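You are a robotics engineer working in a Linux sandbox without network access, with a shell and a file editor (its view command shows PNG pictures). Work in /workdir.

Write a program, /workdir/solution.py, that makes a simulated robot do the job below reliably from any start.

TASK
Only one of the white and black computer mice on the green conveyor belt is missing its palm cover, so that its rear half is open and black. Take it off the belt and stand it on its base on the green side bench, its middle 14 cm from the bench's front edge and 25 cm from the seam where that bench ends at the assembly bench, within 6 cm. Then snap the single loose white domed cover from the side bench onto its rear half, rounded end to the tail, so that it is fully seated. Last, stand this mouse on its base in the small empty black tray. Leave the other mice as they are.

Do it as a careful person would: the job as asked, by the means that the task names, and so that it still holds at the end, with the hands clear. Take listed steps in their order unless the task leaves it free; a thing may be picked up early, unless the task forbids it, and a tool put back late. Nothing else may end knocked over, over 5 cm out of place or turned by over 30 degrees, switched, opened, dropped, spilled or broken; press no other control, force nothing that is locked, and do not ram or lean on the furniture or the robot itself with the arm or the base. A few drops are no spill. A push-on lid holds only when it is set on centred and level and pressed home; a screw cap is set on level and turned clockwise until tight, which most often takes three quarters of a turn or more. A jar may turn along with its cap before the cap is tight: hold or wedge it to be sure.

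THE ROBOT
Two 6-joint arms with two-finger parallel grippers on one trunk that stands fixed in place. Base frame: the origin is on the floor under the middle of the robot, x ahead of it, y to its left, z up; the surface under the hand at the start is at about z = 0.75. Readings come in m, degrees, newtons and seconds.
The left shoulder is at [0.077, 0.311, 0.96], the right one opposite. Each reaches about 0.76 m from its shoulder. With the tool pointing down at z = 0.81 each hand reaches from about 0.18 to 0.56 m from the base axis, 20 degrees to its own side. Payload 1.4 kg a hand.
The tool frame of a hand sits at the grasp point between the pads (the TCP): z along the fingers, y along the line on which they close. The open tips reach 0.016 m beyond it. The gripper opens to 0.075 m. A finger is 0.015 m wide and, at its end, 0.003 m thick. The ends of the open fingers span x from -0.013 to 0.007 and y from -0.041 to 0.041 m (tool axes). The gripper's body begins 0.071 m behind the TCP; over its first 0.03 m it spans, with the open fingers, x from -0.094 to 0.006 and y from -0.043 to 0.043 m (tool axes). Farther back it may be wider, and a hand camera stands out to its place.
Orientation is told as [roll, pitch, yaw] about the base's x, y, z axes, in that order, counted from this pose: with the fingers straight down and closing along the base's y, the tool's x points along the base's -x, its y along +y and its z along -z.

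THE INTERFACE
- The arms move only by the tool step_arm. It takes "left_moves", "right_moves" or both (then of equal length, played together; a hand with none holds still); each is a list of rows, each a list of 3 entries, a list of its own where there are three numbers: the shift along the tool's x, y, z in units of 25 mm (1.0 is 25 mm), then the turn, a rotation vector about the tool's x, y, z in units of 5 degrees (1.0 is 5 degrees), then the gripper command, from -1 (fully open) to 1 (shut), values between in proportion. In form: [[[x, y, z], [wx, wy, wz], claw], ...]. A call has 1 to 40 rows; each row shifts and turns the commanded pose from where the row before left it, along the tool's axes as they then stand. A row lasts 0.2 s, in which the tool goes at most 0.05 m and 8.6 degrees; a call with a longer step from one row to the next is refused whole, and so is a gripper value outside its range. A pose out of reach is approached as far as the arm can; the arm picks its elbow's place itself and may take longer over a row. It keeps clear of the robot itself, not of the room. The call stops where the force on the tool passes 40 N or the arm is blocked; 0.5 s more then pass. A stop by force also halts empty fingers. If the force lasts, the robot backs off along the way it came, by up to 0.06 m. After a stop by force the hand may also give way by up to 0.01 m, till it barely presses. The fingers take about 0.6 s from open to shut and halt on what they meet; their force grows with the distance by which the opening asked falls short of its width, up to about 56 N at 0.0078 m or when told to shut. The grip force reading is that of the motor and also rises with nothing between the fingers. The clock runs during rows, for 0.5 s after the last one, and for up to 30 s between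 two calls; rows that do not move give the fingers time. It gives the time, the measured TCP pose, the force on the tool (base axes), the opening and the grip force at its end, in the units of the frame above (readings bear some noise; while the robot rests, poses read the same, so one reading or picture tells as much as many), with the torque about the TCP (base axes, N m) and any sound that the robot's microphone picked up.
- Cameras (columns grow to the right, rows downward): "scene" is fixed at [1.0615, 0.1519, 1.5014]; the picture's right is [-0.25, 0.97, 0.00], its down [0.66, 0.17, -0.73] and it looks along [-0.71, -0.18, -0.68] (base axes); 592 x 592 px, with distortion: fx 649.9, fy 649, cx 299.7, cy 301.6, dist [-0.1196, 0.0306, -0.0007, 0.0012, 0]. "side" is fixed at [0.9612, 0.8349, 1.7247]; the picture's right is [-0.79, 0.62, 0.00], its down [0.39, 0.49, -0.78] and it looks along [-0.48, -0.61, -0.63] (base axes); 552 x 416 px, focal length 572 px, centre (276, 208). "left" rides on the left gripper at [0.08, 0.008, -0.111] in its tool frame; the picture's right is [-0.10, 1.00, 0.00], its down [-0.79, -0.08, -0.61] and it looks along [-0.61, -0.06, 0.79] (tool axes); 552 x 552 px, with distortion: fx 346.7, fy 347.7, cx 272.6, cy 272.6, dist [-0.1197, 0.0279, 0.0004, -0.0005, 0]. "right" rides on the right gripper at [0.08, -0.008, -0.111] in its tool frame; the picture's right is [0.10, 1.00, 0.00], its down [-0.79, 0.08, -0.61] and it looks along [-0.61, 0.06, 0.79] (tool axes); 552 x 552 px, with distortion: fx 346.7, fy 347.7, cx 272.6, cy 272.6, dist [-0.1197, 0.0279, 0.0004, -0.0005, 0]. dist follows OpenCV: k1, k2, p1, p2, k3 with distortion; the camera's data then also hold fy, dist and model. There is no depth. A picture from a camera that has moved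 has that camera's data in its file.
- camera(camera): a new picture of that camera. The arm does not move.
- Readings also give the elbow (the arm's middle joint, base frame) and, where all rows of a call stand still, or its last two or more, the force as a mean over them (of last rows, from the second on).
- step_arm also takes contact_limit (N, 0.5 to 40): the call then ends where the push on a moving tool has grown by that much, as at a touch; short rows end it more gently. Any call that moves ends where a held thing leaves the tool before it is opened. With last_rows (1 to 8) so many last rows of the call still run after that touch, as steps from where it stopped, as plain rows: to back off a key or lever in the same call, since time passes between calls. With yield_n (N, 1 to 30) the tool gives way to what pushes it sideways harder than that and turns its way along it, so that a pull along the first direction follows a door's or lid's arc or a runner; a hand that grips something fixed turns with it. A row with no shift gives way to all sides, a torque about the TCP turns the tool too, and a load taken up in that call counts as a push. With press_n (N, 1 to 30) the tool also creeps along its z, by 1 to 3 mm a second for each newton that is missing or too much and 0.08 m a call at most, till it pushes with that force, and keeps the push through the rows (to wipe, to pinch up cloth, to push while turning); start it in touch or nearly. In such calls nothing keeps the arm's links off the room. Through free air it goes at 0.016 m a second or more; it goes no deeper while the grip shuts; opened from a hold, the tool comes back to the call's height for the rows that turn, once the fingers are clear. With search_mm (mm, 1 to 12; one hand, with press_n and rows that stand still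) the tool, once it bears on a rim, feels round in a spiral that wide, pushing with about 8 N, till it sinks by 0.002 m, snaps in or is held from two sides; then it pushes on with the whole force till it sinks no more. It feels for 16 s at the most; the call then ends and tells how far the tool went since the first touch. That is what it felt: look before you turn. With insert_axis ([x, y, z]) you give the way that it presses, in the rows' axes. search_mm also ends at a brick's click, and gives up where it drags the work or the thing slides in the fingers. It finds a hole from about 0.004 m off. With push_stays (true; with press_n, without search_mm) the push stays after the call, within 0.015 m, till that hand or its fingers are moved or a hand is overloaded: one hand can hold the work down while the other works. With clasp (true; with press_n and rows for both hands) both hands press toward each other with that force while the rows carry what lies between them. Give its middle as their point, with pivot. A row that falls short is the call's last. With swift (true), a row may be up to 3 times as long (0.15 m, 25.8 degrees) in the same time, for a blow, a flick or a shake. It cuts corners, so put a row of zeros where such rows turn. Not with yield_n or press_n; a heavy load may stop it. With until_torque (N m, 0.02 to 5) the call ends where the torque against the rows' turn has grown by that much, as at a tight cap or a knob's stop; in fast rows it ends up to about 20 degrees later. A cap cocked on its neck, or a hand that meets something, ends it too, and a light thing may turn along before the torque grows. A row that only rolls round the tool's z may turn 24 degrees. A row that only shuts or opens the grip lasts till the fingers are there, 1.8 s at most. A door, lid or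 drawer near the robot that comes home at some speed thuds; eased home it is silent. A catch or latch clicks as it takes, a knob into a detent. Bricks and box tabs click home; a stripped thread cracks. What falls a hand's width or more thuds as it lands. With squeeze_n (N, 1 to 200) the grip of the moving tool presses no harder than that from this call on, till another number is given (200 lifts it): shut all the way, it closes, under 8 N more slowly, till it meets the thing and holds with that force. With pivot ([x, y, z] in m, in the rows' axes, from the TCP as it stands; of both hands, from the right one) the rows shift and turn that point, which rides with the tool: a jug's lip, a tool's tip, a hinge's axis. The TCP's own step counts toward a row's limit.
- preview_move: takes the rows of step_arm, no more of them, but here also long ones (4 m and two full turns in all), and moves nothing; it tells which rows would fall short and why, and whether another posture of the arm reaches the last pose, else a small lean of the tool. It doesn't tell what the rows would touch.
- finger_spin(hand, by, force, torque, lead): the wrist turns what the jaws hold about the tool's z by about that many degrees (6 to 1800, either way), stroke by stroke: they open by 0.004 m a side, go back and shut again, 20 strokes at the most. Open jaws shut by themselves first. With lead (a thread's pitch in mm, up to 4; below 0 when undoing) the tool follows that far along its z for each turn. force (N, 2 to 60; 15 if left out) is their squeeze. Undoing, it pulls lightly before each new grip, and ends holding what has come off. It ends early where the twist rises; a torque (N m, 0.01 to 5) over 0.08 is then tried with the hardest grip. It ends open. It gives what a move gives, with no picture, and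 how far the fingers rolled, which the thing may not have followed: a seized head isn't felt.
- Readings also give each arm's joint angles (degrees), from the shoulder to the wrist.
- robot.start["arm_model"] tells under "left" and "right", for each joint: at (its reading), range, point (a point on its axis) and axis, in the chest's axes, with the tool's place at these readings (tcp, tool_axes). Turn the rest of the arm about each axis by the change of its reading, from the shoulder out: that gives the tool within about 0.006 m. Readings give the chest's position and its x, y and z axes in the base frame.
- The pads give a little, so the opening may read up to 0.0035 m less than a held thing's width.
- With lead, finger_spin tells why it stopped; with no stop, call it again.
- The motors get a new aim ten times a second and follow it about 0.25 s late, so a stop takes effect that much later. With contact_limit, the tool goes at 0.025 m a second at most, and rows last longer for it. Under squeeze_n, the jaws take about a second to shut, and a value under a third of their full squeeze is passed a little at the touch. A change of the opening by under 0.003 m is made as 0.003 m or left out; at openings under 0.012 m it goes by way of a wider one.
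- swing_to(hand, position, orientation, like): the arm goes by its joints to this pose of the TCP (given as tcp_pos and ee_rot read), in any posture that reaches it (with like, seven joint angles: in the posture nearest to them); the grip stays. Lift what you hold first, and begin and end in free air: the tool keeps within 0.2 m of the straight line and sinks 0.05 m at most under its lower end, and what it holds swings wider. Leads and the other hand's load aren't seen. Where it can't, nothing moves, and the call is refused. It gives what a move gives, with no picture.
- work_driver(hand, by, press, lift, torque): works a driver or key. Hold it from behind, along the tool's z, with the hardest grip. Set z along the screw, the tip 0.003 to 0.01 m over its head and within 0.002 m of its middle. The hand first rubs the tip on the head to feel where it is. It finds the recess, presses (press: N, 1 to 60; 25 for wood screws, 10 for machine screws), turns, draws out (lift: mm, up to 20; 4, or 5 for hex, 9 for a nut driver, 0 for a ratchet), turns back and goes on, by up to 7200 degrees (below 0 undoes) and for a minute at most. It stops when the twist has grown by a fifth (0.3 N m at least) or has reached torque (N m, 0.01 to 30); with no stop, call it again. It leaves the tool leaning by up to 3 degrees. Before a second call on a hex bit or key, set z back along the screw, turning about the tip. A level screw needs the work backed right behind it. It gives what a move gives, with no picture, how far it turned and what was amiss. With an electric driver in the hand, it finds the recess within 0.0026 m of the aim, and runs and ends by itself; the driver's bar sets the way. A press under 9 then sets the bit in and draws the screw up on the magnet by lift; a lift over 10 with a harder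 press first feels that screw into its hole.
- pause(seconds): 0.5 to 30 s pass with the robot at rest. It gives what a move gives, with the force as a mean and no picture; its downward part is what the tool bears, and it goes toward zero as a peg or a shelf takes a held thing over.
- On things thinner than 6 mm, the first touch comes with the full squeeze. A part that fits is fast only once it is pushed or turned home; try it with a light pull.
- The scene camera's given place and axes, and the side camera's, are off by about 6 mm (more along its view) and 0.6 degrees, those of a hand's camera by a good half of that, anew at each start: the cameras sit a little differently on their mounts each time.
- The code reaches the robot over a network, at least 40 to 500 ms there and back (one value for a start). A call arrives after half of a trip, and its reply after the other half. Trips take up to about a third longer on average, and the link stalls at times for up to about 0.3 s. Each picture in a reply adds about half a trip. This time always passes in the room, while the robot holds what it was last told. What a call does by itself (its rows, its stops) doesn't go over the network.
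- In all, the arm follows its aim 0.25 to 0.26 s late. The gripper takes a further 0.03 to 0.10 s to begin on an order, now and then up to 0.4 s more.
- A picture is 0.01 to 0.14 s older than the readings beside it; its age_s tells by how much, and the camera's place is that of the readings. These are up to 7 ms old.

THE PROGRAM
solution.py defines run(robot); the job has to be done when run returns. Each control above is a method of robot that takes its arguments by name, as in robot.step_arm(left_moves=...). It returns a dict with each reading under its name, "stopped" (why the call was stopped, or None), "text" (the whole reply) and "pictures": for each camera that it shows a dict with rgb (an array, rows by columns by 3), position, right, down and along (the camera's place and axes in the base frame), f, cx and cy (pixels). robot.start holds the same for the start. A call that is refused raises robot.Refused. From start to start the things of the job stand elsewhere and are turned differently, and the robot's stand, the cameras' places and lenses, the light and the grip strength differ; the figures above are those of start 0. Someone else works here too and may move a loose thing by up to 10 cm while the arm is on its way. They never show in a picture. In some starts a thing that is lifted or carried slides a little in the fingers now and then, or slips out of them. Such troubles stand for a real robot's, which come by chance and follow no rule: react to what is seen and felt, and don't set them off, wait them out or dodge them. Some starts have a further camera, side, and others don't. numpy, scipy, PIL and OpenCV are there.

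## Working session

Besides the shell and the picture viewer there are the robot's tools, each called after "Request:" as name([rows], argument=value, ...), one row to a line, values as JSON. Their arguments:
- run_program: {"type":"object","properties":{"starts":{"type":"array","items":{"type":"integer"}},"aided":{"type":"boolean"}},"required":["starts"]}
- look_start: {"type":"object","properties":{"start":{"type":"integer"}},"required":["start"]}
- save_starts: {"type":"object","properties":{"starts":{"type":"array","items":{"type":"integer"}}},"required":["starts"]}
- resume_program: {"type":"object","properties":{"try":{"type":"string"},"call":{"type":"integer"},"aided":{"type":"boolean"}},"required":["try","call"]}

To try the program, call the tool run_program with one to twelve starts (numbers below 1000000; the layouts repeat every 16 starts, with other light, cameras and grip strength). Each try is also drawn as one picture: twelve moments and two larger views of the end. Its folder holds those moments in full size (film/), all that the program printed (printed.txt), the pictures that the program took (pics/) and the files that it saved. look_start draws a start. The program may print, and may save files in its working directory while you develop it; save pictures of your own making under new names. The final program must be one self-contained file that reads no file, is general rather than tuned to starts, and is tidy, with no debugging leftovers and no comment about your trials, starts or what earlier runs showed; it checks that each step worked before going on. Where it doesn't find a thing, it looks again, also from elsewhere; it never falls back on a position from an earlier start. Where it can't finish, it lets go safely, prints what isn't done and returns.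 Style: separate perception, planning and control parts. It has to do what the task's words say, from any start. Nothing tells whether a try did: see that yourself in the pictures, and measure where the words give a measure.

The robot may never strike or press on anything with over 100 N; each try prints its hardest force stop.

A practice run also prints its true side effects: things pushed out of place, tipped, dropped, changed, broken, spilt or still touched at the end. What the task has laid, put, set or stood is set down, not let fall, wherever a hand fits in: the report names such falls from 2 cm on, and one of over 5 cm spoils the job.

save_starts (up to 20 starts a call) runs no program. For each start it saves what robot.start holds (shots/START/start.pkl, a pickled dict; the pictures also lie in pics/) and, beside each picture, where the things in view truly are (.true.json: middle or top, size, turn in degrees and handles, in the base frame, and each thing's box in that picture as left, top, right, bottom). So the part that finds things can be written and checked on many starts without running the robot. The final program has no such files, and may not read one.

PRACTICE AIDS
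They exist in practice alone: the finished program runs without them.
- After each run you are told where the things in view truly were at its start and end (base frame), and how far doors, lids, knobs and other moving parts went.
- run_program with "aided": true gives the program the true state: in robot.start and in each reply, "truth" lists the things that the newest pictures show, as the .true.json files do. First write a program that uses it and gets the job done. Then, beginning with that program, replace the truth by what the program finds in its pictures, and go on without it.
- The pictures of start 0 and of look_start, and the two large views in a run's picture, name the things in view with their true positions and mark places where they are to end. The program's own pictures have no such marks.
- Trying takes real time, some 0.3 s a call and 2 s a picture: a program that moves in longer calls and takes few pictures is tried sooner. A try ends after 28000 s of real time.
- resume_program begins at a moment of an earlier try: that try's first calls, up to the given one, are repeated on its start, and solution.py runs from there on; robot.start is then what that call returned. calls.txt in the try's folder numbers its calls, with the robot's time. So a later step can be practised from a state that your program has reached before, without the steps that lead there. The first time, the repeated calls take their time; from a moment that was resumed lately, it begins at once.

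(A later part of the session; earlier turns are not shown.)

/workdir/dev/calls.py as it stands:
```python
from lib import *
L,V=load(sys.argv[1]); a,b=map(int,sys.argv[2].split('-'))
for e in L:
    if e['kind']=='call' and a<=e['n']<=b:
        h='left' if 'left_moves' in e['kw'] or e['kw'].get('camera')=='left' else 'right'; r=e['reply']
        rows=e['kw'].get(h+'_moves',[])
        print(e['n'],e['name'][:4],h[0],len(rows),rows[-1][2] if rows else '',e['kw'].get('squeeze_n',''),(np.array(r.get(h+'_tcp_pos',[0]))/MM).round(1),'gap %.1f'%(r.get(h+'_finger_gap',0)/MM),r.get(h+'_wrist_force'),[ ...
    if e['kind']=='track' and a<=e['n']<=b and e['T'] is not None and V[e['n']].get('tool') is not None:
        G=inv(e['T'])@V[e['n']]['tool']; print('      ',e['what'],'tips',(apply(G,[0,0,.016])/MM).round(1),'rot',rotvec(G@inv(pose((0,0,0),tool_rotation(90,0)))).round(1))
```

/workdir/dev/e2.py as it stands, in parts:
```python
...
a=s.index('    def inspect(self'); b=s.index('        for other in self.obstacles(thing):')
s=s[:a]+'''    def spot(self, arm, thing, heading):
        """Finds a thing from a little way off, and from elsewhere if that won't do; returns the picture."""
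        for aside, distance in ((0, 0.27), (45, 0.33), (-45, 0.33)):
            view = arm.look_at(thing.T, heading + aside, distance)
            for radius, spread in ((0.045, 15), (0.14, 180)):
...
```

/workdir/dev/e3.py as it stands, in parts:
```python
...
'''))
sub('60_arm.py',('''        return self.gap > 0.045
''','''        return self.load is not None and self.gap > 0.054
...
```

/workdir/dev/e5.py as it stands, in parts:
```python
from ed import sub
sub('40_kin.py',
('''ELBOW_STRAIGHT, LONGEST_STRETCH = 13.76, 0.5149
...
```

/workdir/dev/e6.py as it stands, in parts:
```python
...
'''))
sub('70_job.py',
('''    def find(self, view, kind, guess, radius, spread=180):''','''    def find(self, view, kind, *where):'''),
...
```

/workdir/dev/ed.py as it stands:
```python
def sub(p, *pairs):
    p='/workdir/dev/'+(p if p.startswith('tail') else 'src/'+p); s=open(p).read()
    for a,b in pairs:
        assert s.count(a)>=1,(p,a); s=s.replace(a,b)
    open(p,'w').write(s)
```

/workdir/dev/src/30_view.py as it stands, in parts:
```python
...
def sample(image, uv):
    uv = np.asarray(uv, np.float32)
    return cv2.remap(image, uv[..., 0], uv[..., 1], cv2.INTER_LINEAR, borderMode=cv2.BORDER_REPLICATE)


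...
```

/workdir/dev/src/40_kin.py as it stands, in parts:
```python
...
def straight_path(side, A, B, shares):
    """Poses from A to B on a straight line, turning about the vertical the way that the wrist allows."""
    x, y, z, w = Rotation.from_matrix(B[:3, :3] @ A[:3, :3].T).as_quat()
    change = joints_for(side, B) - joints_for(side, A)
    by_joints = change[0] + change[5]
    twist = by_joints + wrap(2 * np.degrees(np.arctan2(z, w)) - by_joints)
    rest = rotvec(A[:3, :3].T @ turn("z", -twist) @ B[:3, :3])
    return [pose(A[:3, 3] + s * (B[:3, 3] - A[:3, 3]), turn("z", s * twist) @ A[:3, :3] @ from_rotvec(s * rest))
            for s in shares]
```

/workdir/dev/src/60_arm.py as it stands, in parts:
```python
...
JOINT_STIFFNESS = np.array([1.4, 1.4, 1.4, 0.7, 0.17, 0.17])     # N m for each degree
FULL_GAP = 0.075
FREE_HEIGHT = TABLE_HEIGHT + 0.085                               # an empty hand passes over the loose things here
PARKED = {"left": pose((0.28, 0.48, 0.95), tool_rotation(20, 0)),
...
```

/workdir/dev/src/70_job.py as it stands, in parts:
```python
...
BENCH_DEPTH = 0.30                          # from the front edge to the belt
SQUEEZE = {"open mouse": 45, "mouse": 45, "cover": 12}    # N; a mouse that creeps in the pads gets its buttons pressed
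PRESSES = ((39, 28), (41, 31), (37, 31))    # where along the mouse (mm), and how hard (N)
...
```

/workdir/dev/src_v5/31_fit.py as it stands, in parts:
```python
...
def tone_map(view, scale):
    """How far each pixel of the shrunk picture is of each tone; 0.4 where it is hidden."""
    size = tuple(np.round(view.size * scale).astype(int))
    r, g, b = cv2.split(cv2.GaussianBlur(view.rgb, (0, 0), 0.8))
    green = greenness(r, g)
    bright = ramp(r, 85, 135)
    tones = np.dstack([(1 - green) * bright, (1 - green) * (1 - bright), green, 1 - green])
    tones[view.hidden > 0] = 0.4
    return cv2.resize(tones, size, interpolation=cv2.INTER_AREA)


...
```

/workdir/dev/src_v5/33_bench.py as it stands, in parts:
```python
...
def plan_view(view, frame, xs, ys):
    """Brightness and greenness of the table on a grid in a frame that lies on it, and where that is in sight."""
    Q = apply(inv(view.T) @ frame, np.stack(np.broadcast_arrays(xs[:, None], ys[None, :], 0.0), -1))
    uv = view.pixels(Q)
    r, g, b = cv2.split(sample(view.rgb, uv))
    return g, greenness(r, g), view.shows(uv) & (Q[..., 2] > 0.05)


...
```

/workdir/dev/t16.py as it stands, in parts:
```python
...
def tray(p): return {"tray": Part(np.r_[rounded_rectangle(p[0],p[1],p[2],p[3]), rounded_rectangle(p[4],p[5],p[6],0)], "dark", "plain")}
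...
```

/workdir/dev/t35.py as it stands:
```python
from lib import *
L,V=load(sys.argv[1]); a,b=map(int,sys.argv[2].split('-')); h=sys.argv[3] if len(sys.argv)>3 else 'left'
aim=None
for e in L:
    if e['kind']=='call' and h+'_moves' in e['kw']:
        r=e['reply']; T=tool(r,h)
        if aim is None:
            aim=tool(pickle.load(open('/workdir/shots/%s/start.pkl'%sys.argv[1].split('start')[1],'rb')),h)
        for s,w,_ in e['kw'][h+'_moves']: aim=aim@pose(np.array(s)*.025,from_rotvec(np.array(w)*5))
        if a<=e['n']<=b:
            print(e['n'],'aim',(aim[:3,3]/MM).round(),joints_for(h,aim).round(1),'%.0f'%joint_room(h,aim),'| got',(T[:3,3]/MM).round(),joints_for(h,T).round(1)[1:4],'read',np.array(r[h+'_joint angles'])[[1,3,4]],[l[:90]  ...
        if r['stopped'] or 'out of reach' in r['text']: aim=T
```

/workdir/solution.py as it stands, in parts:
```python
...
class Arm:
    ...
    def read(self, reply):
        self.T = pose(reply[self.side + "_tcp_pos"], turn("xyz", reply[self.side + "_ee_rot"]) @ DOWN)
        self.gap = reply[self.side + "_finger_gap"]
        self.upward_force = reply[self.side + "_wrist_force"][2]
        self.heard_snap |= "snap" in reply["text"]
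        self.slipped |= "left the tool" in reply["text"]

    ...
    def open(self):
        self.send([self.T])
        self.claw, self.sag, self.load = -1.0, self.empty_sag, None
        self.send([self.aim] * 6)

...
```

Request:
run_program(starts=[4,6,7,9,10,12])

```text
start 4: the program ran to its end; ended at 451 s after 213 calls; force stops 0; side effects: none; picture: runs/033_start4/film.png
truly, at the start (base frame, m): loose-covered mouse middle [0.577, 0.2, 0.772], turned -74.0 degrees; side bench top [0.34, 0.13, 0.75], turned -90.0 degrees; black tray top [0.292, -0.299, 0.754], turned 143.0 degrees; bag of light guides middle [0.355, 0.55, 0.798], turned -90.0 degrees; white palm cover middle [0.34, -0.02, 0.762], turned -90.0 degrees; black parts tray middle [0.292, -0.299, 0.76], turned 143.0 degrees; frosted light guide middle [0.515, -0.165, 0.757], turned -81.0 degrees; left mouse button middle [0.554, 0.689, 0.78], turned to -0.0 degrees (shut 0.0, open 1.0); frosted light guide middle [0.53, -0.188, 0.759], turned 0.0 degrees; right mouse button middle [0.574, 0.368, 0.78], turned to -0.0 degrees (shut 0.0, open 1.0); frosted light guide middle [0.545, -0.189, 0.758], turned -134.0 degrees; frosted light guide middle [0.543, -0.175, 0.752], turned -157.0 degrees; frosted light guide middle [0.548, -0.201, 0.76], turned -110.0 degrees; frosted light guide middle [0.555, -0.214, 0.77], turned -180.0 degrees; scroll wheel middle [0.566, 0.35, 0.777], turned to -0.0 degrees (shut 0.0, open 360.0); right mouse button middle [0.562, 0.724, 0.78], turned to -0.0 degrees (shut 0.0, open 1.0)
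truly, at the end (base frame, m): loose-covered mouse middle [0.297, -0.299, 0.773], turned -44.0 degrees; side bench top [0.34, 0.13, 0.75], turned -90.0 degrees; black tray top [0.292, -0.299, 0.754], turned 143.0 degrees; bag of light guides middle [0.355, 0.55, 0.798], turned -90.0 degrees; left mouse button middle [0.291, -0.331, 0.781], turned to -0.0 degrees (shut 0.0, open 1.0); yellow thumb button middle [0.31, -0.33, 0.776], slid to -0.0 (shut 0.0, open 0.001); scroll wheel middle [0.273, -0.324, 0.778], turned to 0.0 degrees (shut 0.0, open 360.0); yellow speed button middle [0.29, -0.306, 0.788], slid to -0.0 (shut 0.0, open 0.001); right mouse button middle [0.265, -0.306, 0.781], turned to -0.0 degrees (shut 0.0, open 1.0); frosted light guide middle [0.304, -0.292, 0.782], turned -44.0 degrees; black parts tray middle [0.292, -0.299, 0.76], turned 143.0 degrees; white palm cover middle [0.324, -0.272, 0.778], turned -45.0 degrees; right mouse button middle [0.574, 0.368, 0.78], turned to -0.0 degrees (shut 0.0, open 1.0); scroll wheel middle [0.566, 0.35, 0.777], turned to -0.0 degrees (shut 0.0, open 360.0); left mouse button middle [0.574, 0.332, 0.78], turned to -0.0 degrees (shut 0.0, open 1.0); yellow speed button middle [0.591, 0.35, 0.787], slid to -0.0 (shut 0.0, open 0.001)
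truly, parts that move: left mouse button turns from 0 (shut) to 1 (open) degrees: -0 at the start, -0 to -0 on the way, -0 at the end; right mouse button turns from 0 (shut) to 1 (open) degrees: -0 at the start, -0 to -0 on the way, -0 at the end; scroll wheel turns from 0 (shut) to 360 (open) degrees: -0 at the start, -0 to -0 on the way, 0 at the end; right mouse button turns from 0 (shut) to 1 (open) degrees: -0 at the start, -0 to -0 on the way, -0 at the end; right mouse button turns from 0 (shut) to 1 (open) degrees: -0 at the start, -0 to -0 on the way, -0 at the end; left mouse button turns from 0 (shut) to 1 (open) degrees: -0 at the start, -0 to -0 on the way, -0 at the end; yellow speed button slides from 0 (shut) to 1 (open) mm: -0 at the start, -0 to -0 on the way, -0 at the end; left mouse button turns from 0 (shut) to 1 (open) degrees: -0 at the start, -0 to -0 on the way, -0 at the end
Looking again, because the open mouse is not where it was
Done.
end 213 t=450

start 6: the program ran to its end; ended at 378 s after 221 calls; force stops 0; side effects: none; picture: runs/033_start6/film.png
truly, at the start (base frame, m): loose-covered mouse middle [0.694, 0.196, 0.772], turned 77.0 degrees; side bench top [0.39, 0.13, 0.75], turned -90.0 degrees; black tray top [0.414, -0.223, 0.754], turned 88.0 degrees; bag of light guides middle [0.405, 0.55, 0.798], turned -90.0 degrees; white palm cover middle [0.39, -0.02, 0.762], turned -90.0 degrees; black parts tray middle [0.414, -0.223, 0.76], turned 88.0 degrees; frosted light guide middle [0.565, -0.165, 0.757], turned -81.0 degrees; frosted light guide middle [0.58, -0.188, 0.759], turned 0.0 degrees; frosted light guide middle [0.593, -0.175, 0.752], turned -157.0 degrees; frosted light guide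 middle [0.595, -0.189, 0.758], turned -134.0 degrees; frosted light guide middle [0.598, -0.201, 0.76], turned -110.0 degrees; frosted light guide middle [0.605, -0.214, 0.77], turned -180.0 degrees; frosted light guide middle [0.606, -0.218, 0.761], turned -111.0 degrees; left mouse button middle [0.608, 0.026, 0.78], turned to -0.0 degrees (shut 0.0, open 1.0); scroll wheel middle [0.605, 0.046, 0.777], turned to -0.0 degrees (shut 0.0, open 360.0); frosted light guide middle [0.62, -0.202, 0.767], turned 52.0 degrees
truly, at the end (base frame, m): loose-covered mouse middle [0.413, -0.224, 0.773], turned 96.0 degrees; side bench top [0.39, 0.13, 0.75], turned -90.0 degrees; black tray top [0.414, -0.223, 0.754], turned 88.0 degrees; bag of light guides middle [0.405, 0.55, 0.798], turned -90.0 degrees; white palm cover middle [0.374, -0.228, 0.778], turned 95.0 degrees; frosted light guide middle [0.402, -0.225, 0.782], turned 96.0 degrees; yellow speed button middle [0.422, -0.223, 0.788], slid to -0.0 (shut 0.0, open 0.001); right mouse button middle [0.441, -0.239, 0.781], turned to -0.0 degrees (shut 0.0, open 1.0); black parts tray middle [0.414, -0.223, 0.76], turned 88.0 degrees; scroll wheel middle [0.447, -0.22, 0.778], turned to 0.0 degrees (shut 0.0, open 360.0); left mouse button middle [0.437, -0.203, 0.781], turned to -0.0 degrees (shut 0.0, open 1.0); yellow thumb button middle [0.422, -0.192, 0.776], slid to -0.0 (shut 0.0, open 0.001); scroll wheel middle [0.616, 0.35, 0.777], turned to -0.0 degrees (shut 0.0, open 360.0); right mouse button middle [0.624, 0.368, 0.78], turned to -0.0 degrees (shut 0.0, open 1.0); left mouse button middle [0.624, 0.332, 0.78], turned to -0.0 degrees (shut 0.0, open 1.0); yellow speed button middle [0.641, 0.35, 0.787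], slid to -0.0 (shut 0.0, open 0.001)
truly, parts that move: left mouse button turns from 0 (shut) to 1 (open) degrees: -0 at the start, -0 to -0 on the way, -0 at the end; scroll wheel turns from 0 (shut) to 360 (open) degrees: -0 at the start, -0 to -0 on the way, 0 at the end; right mouse button turns from 0 (shut) to 1 (open) degrees: -0 at the start, -0 to -0 on the way, -0 at the end; yellow speed button slides from 0 (shut) to 1 (open) mm: -0 at the start, -0 to -0 on the way, -0 at the end; yellow thumb button slides from 0 (shut) to 1 (open) mm: -0 at the start, -0 to -0 on the way, -0 at the end; left mouse button turns from 0 (shut) to 1 (open) degrees: -0 at the start, -0 to -0 on the way, -0 at the end; scroll wheel turns from 0 (shut) to 360 (open) degrees: -0 at the start, -0 to -0 on the way, -0 at the end; left mouse button turns from 0 (shut) to 1 (open) degrees: -0 at the start, -0 to -0 on the way, -0 at the end
Looking again, because the tray is not where it was
Done.
end 221 t=377

start 7: the program ran to its end; ended at 388 s after 202 calls; force stops 0; side effects: none; picture: runs/033_start7/film.png
truly, at the start (base frame, m): loose-covered mouse middle [0.625, 0.195, 0.772], turned 99.0 degrees; side bench top [0.34, 0.08, 0.75], turned -90.0 degrees; black tray top [0.289, -0.324, 0.754], turned 54.0 degrees; white palm cover middle [0.34, -0.07, 0.762], turned -90.0 degrees; bag of light guides middle [0.355, 0.5, 0.798], turned -90.0 degrees; black parts tray middle [0.289, -0.324, 0.76], turned 54.0 degrees; frosted light guide middle [0.515, -0.215, 0.757], turned -81.0 degrees; frosted light guide middle [0.53, -0.238, 0.759], turned 0.0 degrees; frosted light guide middle [0.543, -0.225, 0.752], turned -157.0 degrees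; left mouse button middle [0.558, -0.024, 0.78], turned to -0.0 degrees (shut 0.0, open 1.0); frosted light guide middle [0.545, -0.239, 0.758], turned -134.0 degrees; yellow thumb button middle [0.568, -0.04, 0.775], slid to -0.0 (shut 0.0, open 0.001); frosted light guide middle [0.548, -0.251, 0.76], turned -110.0 degrees; scroll wheel middle [0.555, -0.004, 0.777], turned to -0.0 degrees (shut 0.0, open 360.0); frosted light guide middle [0.555, -0.264, 0.77], turned -180.0 degrees; yellow speed button middle [0.579, -0.011, 0.787], slid to -0.0 (shut 0.0, open 0.001)
truly, at the end (base frame, m): loose-covered mouse middle [0.292, -0.325, 0.773], turned 54.0 degrees; side bench top [0.34, 0.08, 0.75], turned -90.0 degrees; black tray top [0.289, -0.324, 0.754], turned 54.0 degrees; bag of light guides middle [0.355, 0.5, 0.798], turned -90.0 degrees; right mouse button middle [0.303, -0.356, 0.781], turned to -0.0 degrees (shut 0.0, open 1.0); yellow speed button middle [0.3, -0.331, 0.788], slid to -0.0 (shut 0.0, open 0.001); scroll wheel middle [0.32, -0.346, 0.778], turned to -0.0 degrees (shut 0.0, open 360.0); frosted light guide middle [0.284, -0.319, 0.782], turned 54.0 degrees; left mouse button middle [0.324, -0.326, 0.781], turned to -0.0 degrees (shut 0.0, open 1.0); white palm cover middle [0.261, -0.302, 0.778], turned 54.0 degrees; yellow thumb button middle [0.321, -0.308, 0.776], slid to -0.0 (shut 0.0, open 0.001); black parts tray middle [0.289, -0.324, 0.76], turned 54.0 degrees; left mouse button middle [0.554, 0.639, 0.78], turned to -0.0 degrees (shut 0.0, open 1.0); scroll wheel middle [0.55, 0.659, 0.777], turned to -0.0 degrees (shut 0.0, open 360.0); right mouse button middle [0.574, 0.318, 0.78], turned to -0.0 degrees (shut 0.0, open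 1.0); yellow speed button middle [0.574, 0.653, 0.787], slid to -0.0 (shut 0.0, open 0.001)
truly, parts that move: left mouse button turns from 0 (shut) to 1 (open) degrees: -0 at the start, -0 to -0 on the way, -0 at the end; yellow thumb button slides from 0 (shut) to 1 (open) mm: -0 at the start, -0 to -0 on the way, -0 at the end; scroll wheel turns from 0 (shut) to 360 (open) degrees: -0 at the start, -0 to -0 on the way, -0 at the end; yellow speed button slides from 0 (shut) to 1 (open) mm: -0 at the start, -0 to -0 on the way, -0 at the end; left mouse button turns from 0 (shut) to 1 (open) degrees: -0 at the start, -0 to -0 on the way, -0 at the end; left mouse button turns from 0 (shut) to 1 (open) degrees: -0 at the start, -0 to -0 on the way, -0 at the end; scroll wheel turns from 0 (shut) to 360 (open) degrees: -0 at the start, -0 to -0 on the way, -0 at the end; right mouse button turns from 0 (shut) to 1 (open) degrees: -0 at the start, -0 to -0 on the way, -0 at the end
Looking again, because the tray is not where it was
Done.
end 202 t=387

start 9: the program ran to its end; ended at 304 s after 166 calls; force stops 0; side effects: none; picture: runs/033_start9/film.png
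truly, at the start (base frame, m): loose-covered mouse middle [0.63, 0.243, 0.772], turned -82.0 degrees; side bench top [0.34, 0.13, 0.75], turned -90.0 degrees; black tray top [0.361, -0.317, 0.754], turned 162.0 degrees; bag of light guides middle [0.355, 0.551, 0.798], turned -90.0 degrees; white palm cover middle [0.34, -0.02, 0.762], turned -90.0 degrees; frosted light guide middle [0.515, -0.165, 0.757], turned -81.0 degrees; black parts tray middle [0.361, -0.317, 0.76], turned 162.0 degrees; frosted light guide middle [0.53, -0.188, 0.759], turned 0.0 degrees; frosted light guide middle [0.543, -0.175, 0.752], turned -157.0 degrees; frosted light guide middle [0.545, -0.189, 0.758], turned -134.0 degrees; frosted light guide middle [0.548, -0.201, 0.76], turned -110.0 degrees; left mouse button middle [0.558, 0.026, 0.78], turned to -0.0 degrees (shut 0.0, open 1.0); frosted light guide middle [0.555, -0.214, 0.77], turned -179.0 degrees; yellow thumb button middle [0.568, 0.01, 0.775], slid to -0.0 (shut 0.0, open 0.001); frosted light guide middle [0.556, -0.218, 0.761], turned -111.0 degrees; scroll wheel middle [0.555, 0.046, 0.777], turned to -0.0 degrees (shut 0.0, open 360.0)
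truly, at the end (base frame, m): loose-covered mouse middle [0.361, -0.318, 0.773], turned -25.0 degrees; side bench top [0.34, 0.13, 0.75], turned -90.0 degrees; black tray top [0.361, -0.317, 0.754], turned 162.0 degrees; bag of light guides middle [0.355, 0.551, 0.798], turned -90.0 degrees; scroll wheel middle [0.346, -0.349, 0.778], turned to 0.0 degrees (shut 0.0, open 360.0); right mouse button middle [0.333, -0.334, 0.781], turned to -0.0 degrees (shut 0.0, open 1.0); left mouse button middle [0.366, -0.35, 0.781], turned to -0.0 degrees (shut 0.0, open 1.0); yellow speed button middle [0.357, -0.326, 0.788], slid to -0.0 (shut 0.0, open 0.001); yellow thumb button middle [0.383, -0.342, 0.776], slid to -0.0 (shut 0.0, open 0.001); frosted light guide middle [0.365, -0.308, 0.782], turned -25.0 degrees; black parts tray middle [0.361, -0.317, 0.76], turned 162.0 degrees; white palm cover middle [0.378, -0.283, 0.778], turned -26.0 degrees; right mouse button middle [0.574, 0.368, 0.78], turned to -0.0 degrees (shut 0.0, open 1.0); scroll wheel middle [0.566, 0.35, 0.777], turned to -0.0 degrees (shut 0.0, open 360.0); left mouse button middle [0.574, 0.332, 0.78], turned to -0.0 degrees (shut 0.0, open 1.0); left mouse button middle [0.553, 0.689, 0.78], turned to -0.0 degrees (shut 0.0, open 1.0)
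truly, parts that move: left mouse button turns from 0 (shut) to 1 (open) degrees: -0 at the start, -0 to -0 on the way, -0 at the end; yellow thumb button slides from 0 (shut) to 1 (open) mm: -0 at the start, -0 to -0 on the way, -0 at the end; scroll wheel turns from 0 (shut) to 360 (open) degrees: -0 at the start, -0 to -0 on the way, 0 at the end; right mouse button turns from 0 (shut) to 1 (open) degrees: -0 at the start, -0 to -0 on the way, -0 at the end; scroll wheel turns from 0 (shut) to 360 (open) degrees: -0 at the start, -0 to -0 on the way, -0 at the end; left mouse button turns from 0 (shut) to 1 (open) degrees: -0 at the start, -0 to -0 on the way, -0 at the end; yellow speed button slides from 0 (shut) to 1 (open) mm: -0 at the start, -0 to -0 on the way, -0 at the end; left mouse button turns from 0 (shut) to 1 (open) degrees: -0 at the start, -0 to -0 on the way, -0 at the end
Done.
end 166 t=303

start 10: the program ran to its end; ended at 382 s after 215 calls; force stops 0; side effects: none; picture: runs/033_start10/film.png
truly, at the start (base frame, m): loose-covered mouse middle [0.697, 0.188, 0.772], turned -93.0 degrees; side bench top [0.39, 0.18, 0.75], turned -90.0 degrees; black tray top [0.421, -0.154, 0.754], turned 13.0 degrees; white palm cover middle [0.39, 0.03, 0.762], turned -90.0 degrees; black parts tray middle [0.421, -0.154, 0.76], turned 13.0 degrees; bag of light guides middle [0.405, 0.6, 0.798], turned -90.0 degrees; frosted light guide middle [0.565, -0.115, 0.757], turned -81.0 degrees; frosted light guide middle [0.58, -0.138, 0.759], turned 0.0 degrees; frosted light guide middle [0.593, -0.125, 0.752], turned -157.0 degrees; frosted light guide middle [0.595, -0.139, 0.758], turned -134.0 degrees; frosted light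 guide middle [0.598, -0.151, 0.76], turned -110.0 degrees; frosted light guide middle [0.605, -0.164, 0.77], turned -180.0 degrees; frosted light guide middle [0.606, -0.168, 0.761], turned -111.0 degrees; frosted light guide middle [0.62, -0.152, 0.767], turned 52.0 degrees; left mouse button middle [0.608, 0.076, 0.78], turned to -0.0 degrees (shut 0.0, open 1.0); frosted light guide middle [0.612, -0.174, 0.754], turned -131.0 degrees
truly, at the end (base frame, m): loose-covered mouse middle [0.419, -0.155, 0.773], turned -145.0 degrees; side bench top [0.39, 0.18, 0.75], turned -90.0 degrees; black tray top [0.421, -0.154, 0.754], turned 13.0 degrees; bag of light guides middle [0.405, 0.6, 0.798], turned -90.0 degrees; white palm cover middle [0.442, -0.187, 0.778], turned -145.0 degrees; yellow thumb button middle [0.387, -0.163, 0.776], slid to -0.0 (shut 0.0, open 0.001); frosted light guide middle [0.426, -0.164, 0.782], turned -145.0 degrees; left mouse button middle [0.389, -0.144, 0.781], turned to -0.0 degrees (shut 0.0, open 1.0); yellow speed button middle [0.414, -0.147, 0.788], slid to -0.0 (shut 0.0, open 0.001); scroll wheel middle [0.616, 0.4, 0.777], turned to -0.0 degrees (shut 0.0, open 360.0); right mouse button middle [0.624, 0.418, 0.78], turned to -0.0 degrees (shut 0.0, open 1.0); black parts tray middle [0.421, -0.154, 0.76], turned 13.0 degrees; scroll wheel middle [0.4, -0.127, 0.778], turned to 0.0 degrees (shut 0.0, open 360.0); left mouse button middle [0.624, 0.382, 0.78], turned to -0.0 degrees (shut 0.0, open 1.0); yellow speed button middle [0.641, 0.4, 0.787], slid to -0.0 (shut 0.0, open 0.001); right mouse button middle [0.419, -0.123, 0.781], turned to -0.0 degrees (shut 0.0, open 1.0)
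truly, parts that move: left mouse button turns from 0 (shut) to 1 (open) degrees: -0 at the start, -0 to -0 on the way, -0 at the end; scroll wheel turns from 0 (shut) to 360 (open) degrees: -0 at the start, -0 to -0 on the way, 0 at the end; right mouse button turns from 0 (shut) to 1 (open) degrees: -0 at the start, -0 to -0 on the way, -0 at the end; yellow speed button slides from 0 (shut) to 1 (open) mm: -0 at the start, -0 to -0 on the way, -0 at the end; yellow thumb button slides from 0 (shut) to 1 (open) mm: -0 at the start, -0 to -0 on the way, -0 at the end; scroll wheel turns from 0 (shut) to 360 (open) degrees: -0 at the start, -0 to -0 on the way, -0 at the end; right mouse button turns from 0 (shut) to 1 (open) degrees: -0 at the start, -0 to -0 on the way, -0 at the end; left mouse button turns from 0 (shut) to 1 (open) degrees: -0 at the start, -0 to -0 on the way, -0 at the end
Looking again, because the mouse is not where it was
Looking again, because the tray is out of reach
Done.
end 215 t=381

start 12: the program ran to its end; ended at 341 s after 151 calls; force stops 0; side effects: none; picture: runs/033_start12/film.png
truly, at the start (base frame, m): loose-covered mouse middle [0.614, 0.251, 0.772], turned -90.0 degrees; side bench top [0.29, 0.18, 0.75], turned -90.0 degrees; black tray top [0.321, -0.15, 0.754], turned 156.0 degrees; black parts tray middle [0.321, -0.15, 0.76], turned 156.0 degrees; white palm cover middle [0.29, 0.03, 0.762], turned -90.0 degrees; frosted light guide middle [0.465, -0.115, 0.757], turned -81.0 degrees; frosted light guide middle [0.48, -0.138, 0.759], turned 0.0 degrees; frosted light guide middle [0.493, -0.125, 0.752], turned -157.0 degrees; frosted light guide middle [0.495, -0.139, 0.758],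 turned -134.0 degrees; frosted light guide middle [0.498, -0.151, 0.76], turned -110.0 degrees; frosted light guide middle [0.505, -0.164, 0.77], turned -180.0 degrees; frosted light guide middle [0.506, -0.168, 0.761], turned -111.0 degrees; frosted light guide middle [0.52, -0.152, 0.767], turned 52.0 degrees; frosted light guide middle [0.512, -0.174, 0.754], turned -131.0 degrees; frosted light guide middle [0.52, -0.175, 0.762], turned -8.0 degrees; left mouse button middle [0.524, 0.382, 0.78], turned to -0.0 degrees (shut 0.0, open 1.0)
truly, at the end (base frame, m): loose-covered mouse middle [0.317, -0.151, 0.773], turned -25.0 degrees; side bench top [0.29, 0.18, 0.75], turned -90.0 degrees; black tray top [0.321, -0.15, 0.754], turned 156.0 degrees; bag of light guides middle [0.305, 0.6, 0.798], turned -90.0 degrees; scroll wheel middle [0.516, 0.4, 0.777], turned to -0.0 degrees (shut 0.0, open 360.0); right mouse button middle [0.524, 0.418, 0.78], turned to -0.0 degrees (shut 0.0, open 1.0); left mouse button middle [0.524, 0.382, 0.78], turned to -0.0 degrees (shut 0.0, open 1.0); yellow speed button middle [0.541, 0.4, 0.787], slid to -0.0 (shut 0.0, open 0.001); yellow thumb button middle [0.538, 0.369, 0.775], slid to -0.0 (shut 0.0, open 0.001); finished mouse middle [0.551, 0.4, 0.772], turned -90.0 degrees; scroll wheel middle [0.303, -0.183, 0.778], turned to -0.0 degrees (shut 0.0, open 360.0); left mouse button middle [0.323, -0.183, 0.781], turned to -0.0 degrees (shut 0.0, open 1.0); frosted light guide middle [0.561, 0.4, 0.781], turned -90.0 degrees; right mouse button middle [0.29, -0.168, 0.781], turned to -0.0 degrees (shut 0.0, open 1.0); yellow thumb button middle [0.34, -0.176, 0.776], slid to -0.0 (shut 0.0, open 0.001); yellow speed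 button middle [0.313, -0.16, 0.788], slid to -0.0 (shut 0.0, open 0.001)
truly, parts that move: left mouse button turns from 0 (shut) to 1 (open) degrees: -0 at the start, -0 to -0 on the way, -0 at the end; scroll wheel turns from 0 (shut) to 360 (open) degrees: -0 at the start, -0 to -0 on the way, -0 at the end; right mouse button turns from 0 (shut) to 1 (open) degrees: -0 at the start, -0 to -0 on the way, -0 at the end; left mouse button turns from 0 (shut) to 1 (open) degrees: -0 at the start, -0 to -0 on the way, -0 at the end; yellow speed button slides from 0 (shut) to 1 (open) mm: -0 at the start, -0 to -0 on the way, -0 at the end; yellow thumb button slides from 0 (shut) to 1 (open) mm: -0 at the start, -0 to -0 on the way, -0 at the end; left mouse button turns from 0 (shut) to 1 (open) degrees: -0 at the start, -0 to -0 on the way, -0 at the end; right mouse button turns from 0 (shut) to 1 (open) degrees: -0 at the start, -0 to -0 on the way, -0 at the end
Looking again, because the tray has moved
Done.
end 151 t=340
```

```bash
cd /workdir/dev; sed -n '/FAULT moved/,$p' ../runs/033_start10/out.txt | grep -vE "^\s+[?]" | cut -c1-150 | head -60; sed -n '/FAULT moved/,/TROUBLE/p' ../runs/033_start7/out.txt | cut -c1-150 | tail -5
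```

```text
FAULT moved mouse (351 234 749 h39 l1)
  plan 104 mouse (351 234 749 h39 l1) left y28 h89 t30 -> (414 -153 755 h-62 l0) z36  room 24
# 104 t=171 rehearse
      . 110 tray ['0.99/263', '0.94/270'] [-0.7 -4.4  3.   0.6 -0.4  0.4]
  plan 110 mouse (351 234 749 h39 l1) left y-40 h89 t24 -> (422 -158 755 h-77 l0) z36  room 21
      . 115 mouse ['0.01/272', '0.01/269'] None
   TROUBLE 115 the mouse is not where it was ['stand_in_tray', 'fetch', 'pick', 'descend', 'sight']
Looking again, because the mouse is not where it was
# 115 t=191 recover
# 116 t=193 survey
# 119 t=201 stand_in_tray
  plan 119 mouse (394 190 749 h16 l0) left y28 h89 t30 -> (417 -151 752 h-62 l0) z36  room 33
  plan 122 mouse (391 185 749 h14 l1) left y28 h89 t30 -> (417 -151 752 h-62 l0) z36  room 34
# 122 t=220 rehearse
      . 128 tray ['1.00/271', '0.94/279'] [ 0.1 -3.4  2.6  0.6 -0.4  0.6]
  plan 128 mouse (391 185 749 h14 l1) left y28 h89 t30 -> (422 -158 755 h-62 l0) z36  room 34
      . 132 mouse ['0.96/283', '0.96/283'] [-0.5  2.9 -1.1  0.2  0.5  0.3]
      . 134 mouse ['0.93/431', '0.93/431'] [-0.5  0.5 -0.7  0.  -0.   0.2]
      . 136 mouse ['0.93/481', '0.93/481'] [ 0.2  0.3 -0.  -0.   0.1 -0.1]
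      . 138 mouse ['0.93/471', '0.93/471'] [-0.3  0.   0.2 -0.1  0.   0.2]
      . 140 mouse ['0.88/470', '0.88/470', '0.88/471'] [-0.1 -0.1 -0.1 -0.  -0.  -0. ]
      . 142 mouse ['0.85/472', '0.84/475', '0.84/470'] [-0.2 -0.2  0.   0.  -0.  -0. ]
      . 142 tray ['1.00/205', '0.99/206'] [ 0.9 -0.8  1.6  0.9  0.2 -0.5]
   TROUBLE 142 the tray is out of reach ['stand_in_tray']
Looking again, because the tray is out of reach
# 142 t=253 recover
lowered 156 expected 36 went 36 F [0.7, 1.8, -0.8, 3.5, 3.7]
# 159 t=276 survey
# 162 t=284 stand_in_tray
  plan 162 mouse (394 191 749 h16 l0) left y28 h89 t30 -> (417 -151 752 h-62 l0) z36  room 32
  plan 165 mouse (390 187 749 h15 l1) left y28 h89 t30 -> (417 -151 752 h-62 l0) z36  room 34
# 165 t=308 rehearse
      . 171 tray ['0.97/269', '0.96/268'] [ 0.4  0.7  4.9  0.6 -0.5  0.7]
  plan 171 mouse (390 187 749 h15 l1) left y28 h89 t30 -> (421 -154 757 h-62 l0) z36  room 34
      . 177 mouse ['0.95/265', '0.95/265'] [-0.3  3.  -0.7  0.2  0.4  0.4]
      . 181 mouse ['0.94/426', '0.94/426'] [ 1.1 -0.1 -0.4  0.  -0.1  0. ]
      . 184 mouse ['0.94/483', '0.94/484'] [ 1.1 -0.7  0.1  0.  -0.  -0.2]
      . 186 mouse ['0.93/477', '0.93/477'] [-0.1  0.3  0.   0.   0.  -0. ]
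      . 188 mouse ['0.87/477', '0.87/477', '0.87/477'] [-0.1  0.   0.2  0.  -0.   0. ]
      . 194 mouse ['0.84/481', '0.85/479', '0.84/476'] [-0.1 -0.4 -0.1  0.1 -0.   0. ]
      . 194 tray ['1.00/208', '0.98/205'] [ 0.7 -2.   0.9  0.9 -0.3 -0.3]
      . 198 mouse ['0.86/479', '0.86/479', '0.86/477'] [ 0.   0.1  0.  -0.  -0.  -0. ]
      . 198 tray ['1.00/202', '0.96/204'] [-1.  -0.3  0.6 -0.1 -0.1  0. ]
      . 199 mouse ['0.85/477', '0.85/477', '0.86/477'] [ 0.  0. -0.  0. -0. -0.]
lowered 205 expected 32 went 20 F [0.1, -1.5, -0.2, -0.3, -1.0]
      . 210 mouse ['0.36/354', '0.52/331'] None
      . 213 mouse ['0.83/214', '0.83/214'] [-1.1 -1.9 -1.3 -0.  -0.  -0. ]
      . 213 tray ['0.67/202', '0.69/200'] [ 1.5 -3.7 -5.4  1.7 -0.7  1.9]
in tray [  -2.6    9.7    4.9   -1.8   -1.9 -159.6] True
Done.
end 215 t=381
      . 129 mouse ['0.91/175', '0.91/175', '0.89/179'] [ 0.3  0.  -0.  -0.   0.1 -0.1]
      . 131 mouse ['0.89/178', '0.89/178', '0.89/176'] [-0.1 -0.1  0.1  0.  -0.  -0.1]
      . 131 tray ['0.00/188', '0.07/193'] None
    ? 131 tray 0.04 [] 0.2s
   TROUBLE 131 the tray is not where it was ['stand_in_tray', 'sight']
```

```bash
cd /workdir/dev; grep -H "^lowered" ../runs/0{2[2-9],3[23]}_*/out.txt | awk '{d=$4-$6; if (d>4||d<-6) print $1,$2,$4,$6}' | sed 's#../runs/##; s#/out.txt:lowered##'; grep -H "^lowered" ../runs/0{2[2-9],3[23]}_*/out.txt | wc -l; python calls.py 033_start10 198-211 | cut -c1-150; python t35.py 033_start10 192-208 left | cut -c1-170
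```

```text
022_start345675 171 32 27
022_start60054 31 22 12
023_start30 57 14 5
024_start1005 55 23 18
025_start1 300 8 1
026_start13 36 24 18
027_start12 22 22 4
027_start12 63 25 20
027_start13 38 24 19
028_start3 66 23 17
029_start13 31 21 16
033_start10 205 32 20
033_start12 142 32 22
181
198 came l 0   [0.] gap 0.0 None []
       mouse tips [-0.1 28.5  7.1] rot [29.9  0.  -0.1]
       tray tips [ 10.1 -24.5  41. ] rot [   8.   -40.6 -152.9]
199 came l 0   [0.] gap 0.0 None []
       mouse tips [-0.1 28.5  7.1] rot [29.9  0.  -0. ]
200 step l 2 1.0  [ 430.5 -170.2  800.5] gap 65.1 [6.3, -7.0, -2.2] []
201 step l 2 1.0  [ 431.3 -171.2  799.2] gap 65.1 [-7.4, 9.8, 0.1] []
202 step l 2 1.0  [ 432.  -171.7  799.5] gap 65.1 [-4.7, 6.0, -1.5] []
203 step l 2 1.0  [ 430.6 -171.   789.8] gap 65.1 [1.4, -1.0, -0.2] []
204 step l 2 1.0  [ 432.6 -172.6  791.5] gap 65.1 [-4.8, 5.9, -0.3] []
205 step l 2 1.0  [ 432.8 -172.9  789.6] gap 65.1 [2.0, -2.5, -1.0] []
206 step l 1 1.0  [ 430.7 -168.5  783.6] gap 65.1 [6.5, -9.0, -0.9] []
207 step l 6 -1.0  [ 429.1 -167.5  779.5] gap 74.9 [3.2, -4.2, -0.5] []
208 step l 7 -1.0  [ 424.8 -164.2  827.2] gap 74.9 [-7.9, 9.8, -0.7] []
209 step l 3 -1.0  [ 426.9 -165.1  829.9] gap 74.9 [-4.6, 5.3, 0.0] []
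210 came l 0   [0.] gap 0.0 None []
211 step l 5 -1.0  [378.9 -87.9 869.4] gap 74.9 [7.1, -9.6, 0.3] []
192 aim [ 432. -177.  814.] [-51.6  72.6  29.8  48.   -4.6 -10.5] 4 | got [ 429. -171.  803.] [71.7 33.7 46.5] read [71.7 33.8 46.4] []
193 aim [ 431. -174.  808.] [-51.5  73.3  29.6  48.5  -4.4 -10.1] 4 | got [ 429. -171.  806.] [71.9 32.6 47.4] read [71.9 32.6 47.4] []
195 aim [ 433. -175.  809.] [-51.7  73.4  29.2  48.6  -1.5  -3.3] 2 | got [ 431. -171.  806.] [72.9 30.8 48.1] read [72.9 30.6 48.3] []
196 aim [ 433. -174.  809.] [-51.5  73.3  29.2  48.7  -2.   -3.5] 2 | got [ 432. -171.  808.] [73.2 29.8 48.8] read [73.2 29.7 48.9] []
197 aim [ 435. -178.  819.] [-51.8  72.4  29.2  48.2  -1.4  -3.6] 2 | got [ 433. -173.  810.] [72.8 30.1 48.2] read [72.8 30.2 48.1] []
200 aim [ 433. -177.  812.] [-51.7  73.2  29.2  48.   -1.7  -3.5] 3 | got [ 430. -170.  800.] [72.3 33.2 46.3] read [72.3 33.2 46.3] []
201 aim [ 433. -176.  802.] [-51.8  74.2  29.2  47.6  -1.4  -3.4] 3 | got [ 431. -171.  799.] [72.6 32.9 46.1] read [72.6 32.9 46.1] []
202 aim [ 434. -177.  799.] [-51.8  74.2  30.   46.5  -1.4  -3.5] 4 | got [ 432. -172.  800.] [72.6 32.8 45.9] read [72.8 32.5 46.1] []
203 aim [ 432. -175.  791.] [-51.8  74.4  31.3  45.6  -1.4  -3.4] 5 | got [ 431. -171.  790.] [72.5 35.2 43.8] read [72.6 35.  44. ] []
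204 aim [ 433. -176.  790.] [-51.6  74.5  31.3  45.2  -2.   -3.8] 5 | got [ 433. -173.  792.] [73.3 33.4 44.6] read [73.2 33.5 44.5] []
205 aim [ 434. -177.  795.] [-51.8  73.6  32.2  44.5  -1.4  -3.4] 5 | got [ 433. -173.  790.] [73.1 34.3 43.7] read [73.  34.4 43.6] []
206 aim [ 433. -173.  790.] [-51.5  73.1  34.3  43.7  -1.8  -3.7] 7 | got [ 431. -168.  784.] [72.6 36.3 43.1] read [72.7 36.  43.2] []
207 aim [ 433. -173.  790.] [-51.5  73.1  34.3  43.7  -1.8  -3.7] 7 | got [ 429. -168.  780.] [72.7 36.8 42.8] read [72.7 36.9 42.7] []
208 aim [ 426. -169.  833.] [-51.8  70.6  29.2  52.2  -1.7  -3.5] 3 | got [ 425. -164.  827.] [69.8 31.7 51.4] read [69.8 31.7 51.3] []
```

```bash
cd /workdir/dev; python - <<'E'
s=open('src/10_geom.py').read()
doc='''"""Puts the palm cover on the open mouse from the conveyor belt, and stands the mouse in the black tray.

Perception fits models of the mouse, the cover and the tray to the edges in the pictures. The fixed cameras tell
roughly where things are; each hand's own camera then guides it, which cancels the errors in the arm's readings.
Planning chooses the arm, the grasp and the way for each carry. Control moves one arm and feels for contact.
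The job checks every step by sight, grip or sound, and after any trouble it puts the load back and looks again.
"""

'''
if not s.startswith('"""'): open('src/10_geom.py','w').write(doc+s)
E
./build.sh; cd ..; awk 'length>120{print FILENAME": "FNR": "length}' solution.py; python -m pyflakes solution.py 2>&1 | head; python -m pycodestyle --max-line-length=120 solution.py 2>&1 | head
python - <<'E'
import ast,re,collections
s=open('/workdir/solution.py').read(); t=ast.parse(s)
names=set()
for n in ast.walk(t):
    if isinstance(n,(ast.FunctionDef,ast.ClassDef)): names.add(n.name)
    if isinstance(n,ast.Name) and isinstance(n.ctx,ast.Store): names.add(n.id)
    if isinstance(n,ast.Attribute) and isinstance(n.ctx,ast.Store): names.add(n.attr)
loads=collections.Counter([n.id for n in ast.walk(t) if isinstance(n,ast.Name) and isinstance(n.ctx,ast.Load)]+[n.attr for n in ast.walk(t) if isinstance(n,ast.Attribute) and isinstance(n.ctx,ast.Load)])
print([n for n in names if not loads[n]])
for f in ast.walk(t):
    if isinstance(f,ast.FunctionDef):
        used={n.id for n in ast.walk(f) if isinstance(n,ast.Name) and isinstance(n.ctx,ast.Load)}
        st={n.id for n in ast.walk(f) if isinstance(n,ast.Name) and isinstance(n.ctx,ast.Store)}|{a.arg for a in f.args.args}
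        u=st-used-{'_','self'}
        if u: print(f.name,u)
E
```

```text
1565 ../solution.py
python3.13: No module named pyflakes
python3.13: No module named pycodestyle
['_', '__init__', 'FULL_GAP', 'run']
tone_map {'b'}
plan_view {'b'}
straight_path {'x', 'y'}
```

```bash
cd /workdir/dev; python - <<'E'
from ed import sub
sub('60_arm.py',("FULL_GAP = 0.075\n",""))
import glob
for f in glob.glob('src/3*.py'):
    s=open(f).read()
    s=s.replace("r, g, b = cv2.split(cv2.GaussianBlur(view.rgb, (0, 0), 0.8))","r, g, _ = cv2.split(cv2.GaussianBlur(view.rgb, (0, 0), 0.8))").replace("r, g, b = cv2.split(sample(view.rgb, uv))","r, g, _ = cv2.split(sample(view.rgb, uv))")
    open(f,'w').write(s)
sub('40_kin.py',("x, y, z, w = Rotation","_, _, z, w = Rotation"))
sub('70_job.py',("    # N; a mouse that creeps in the pads gets its buttons pressed","    # N"))
E
cp -r src src_v6; ./build.sh tail.py
```

```text
1660 ../solution.py
```

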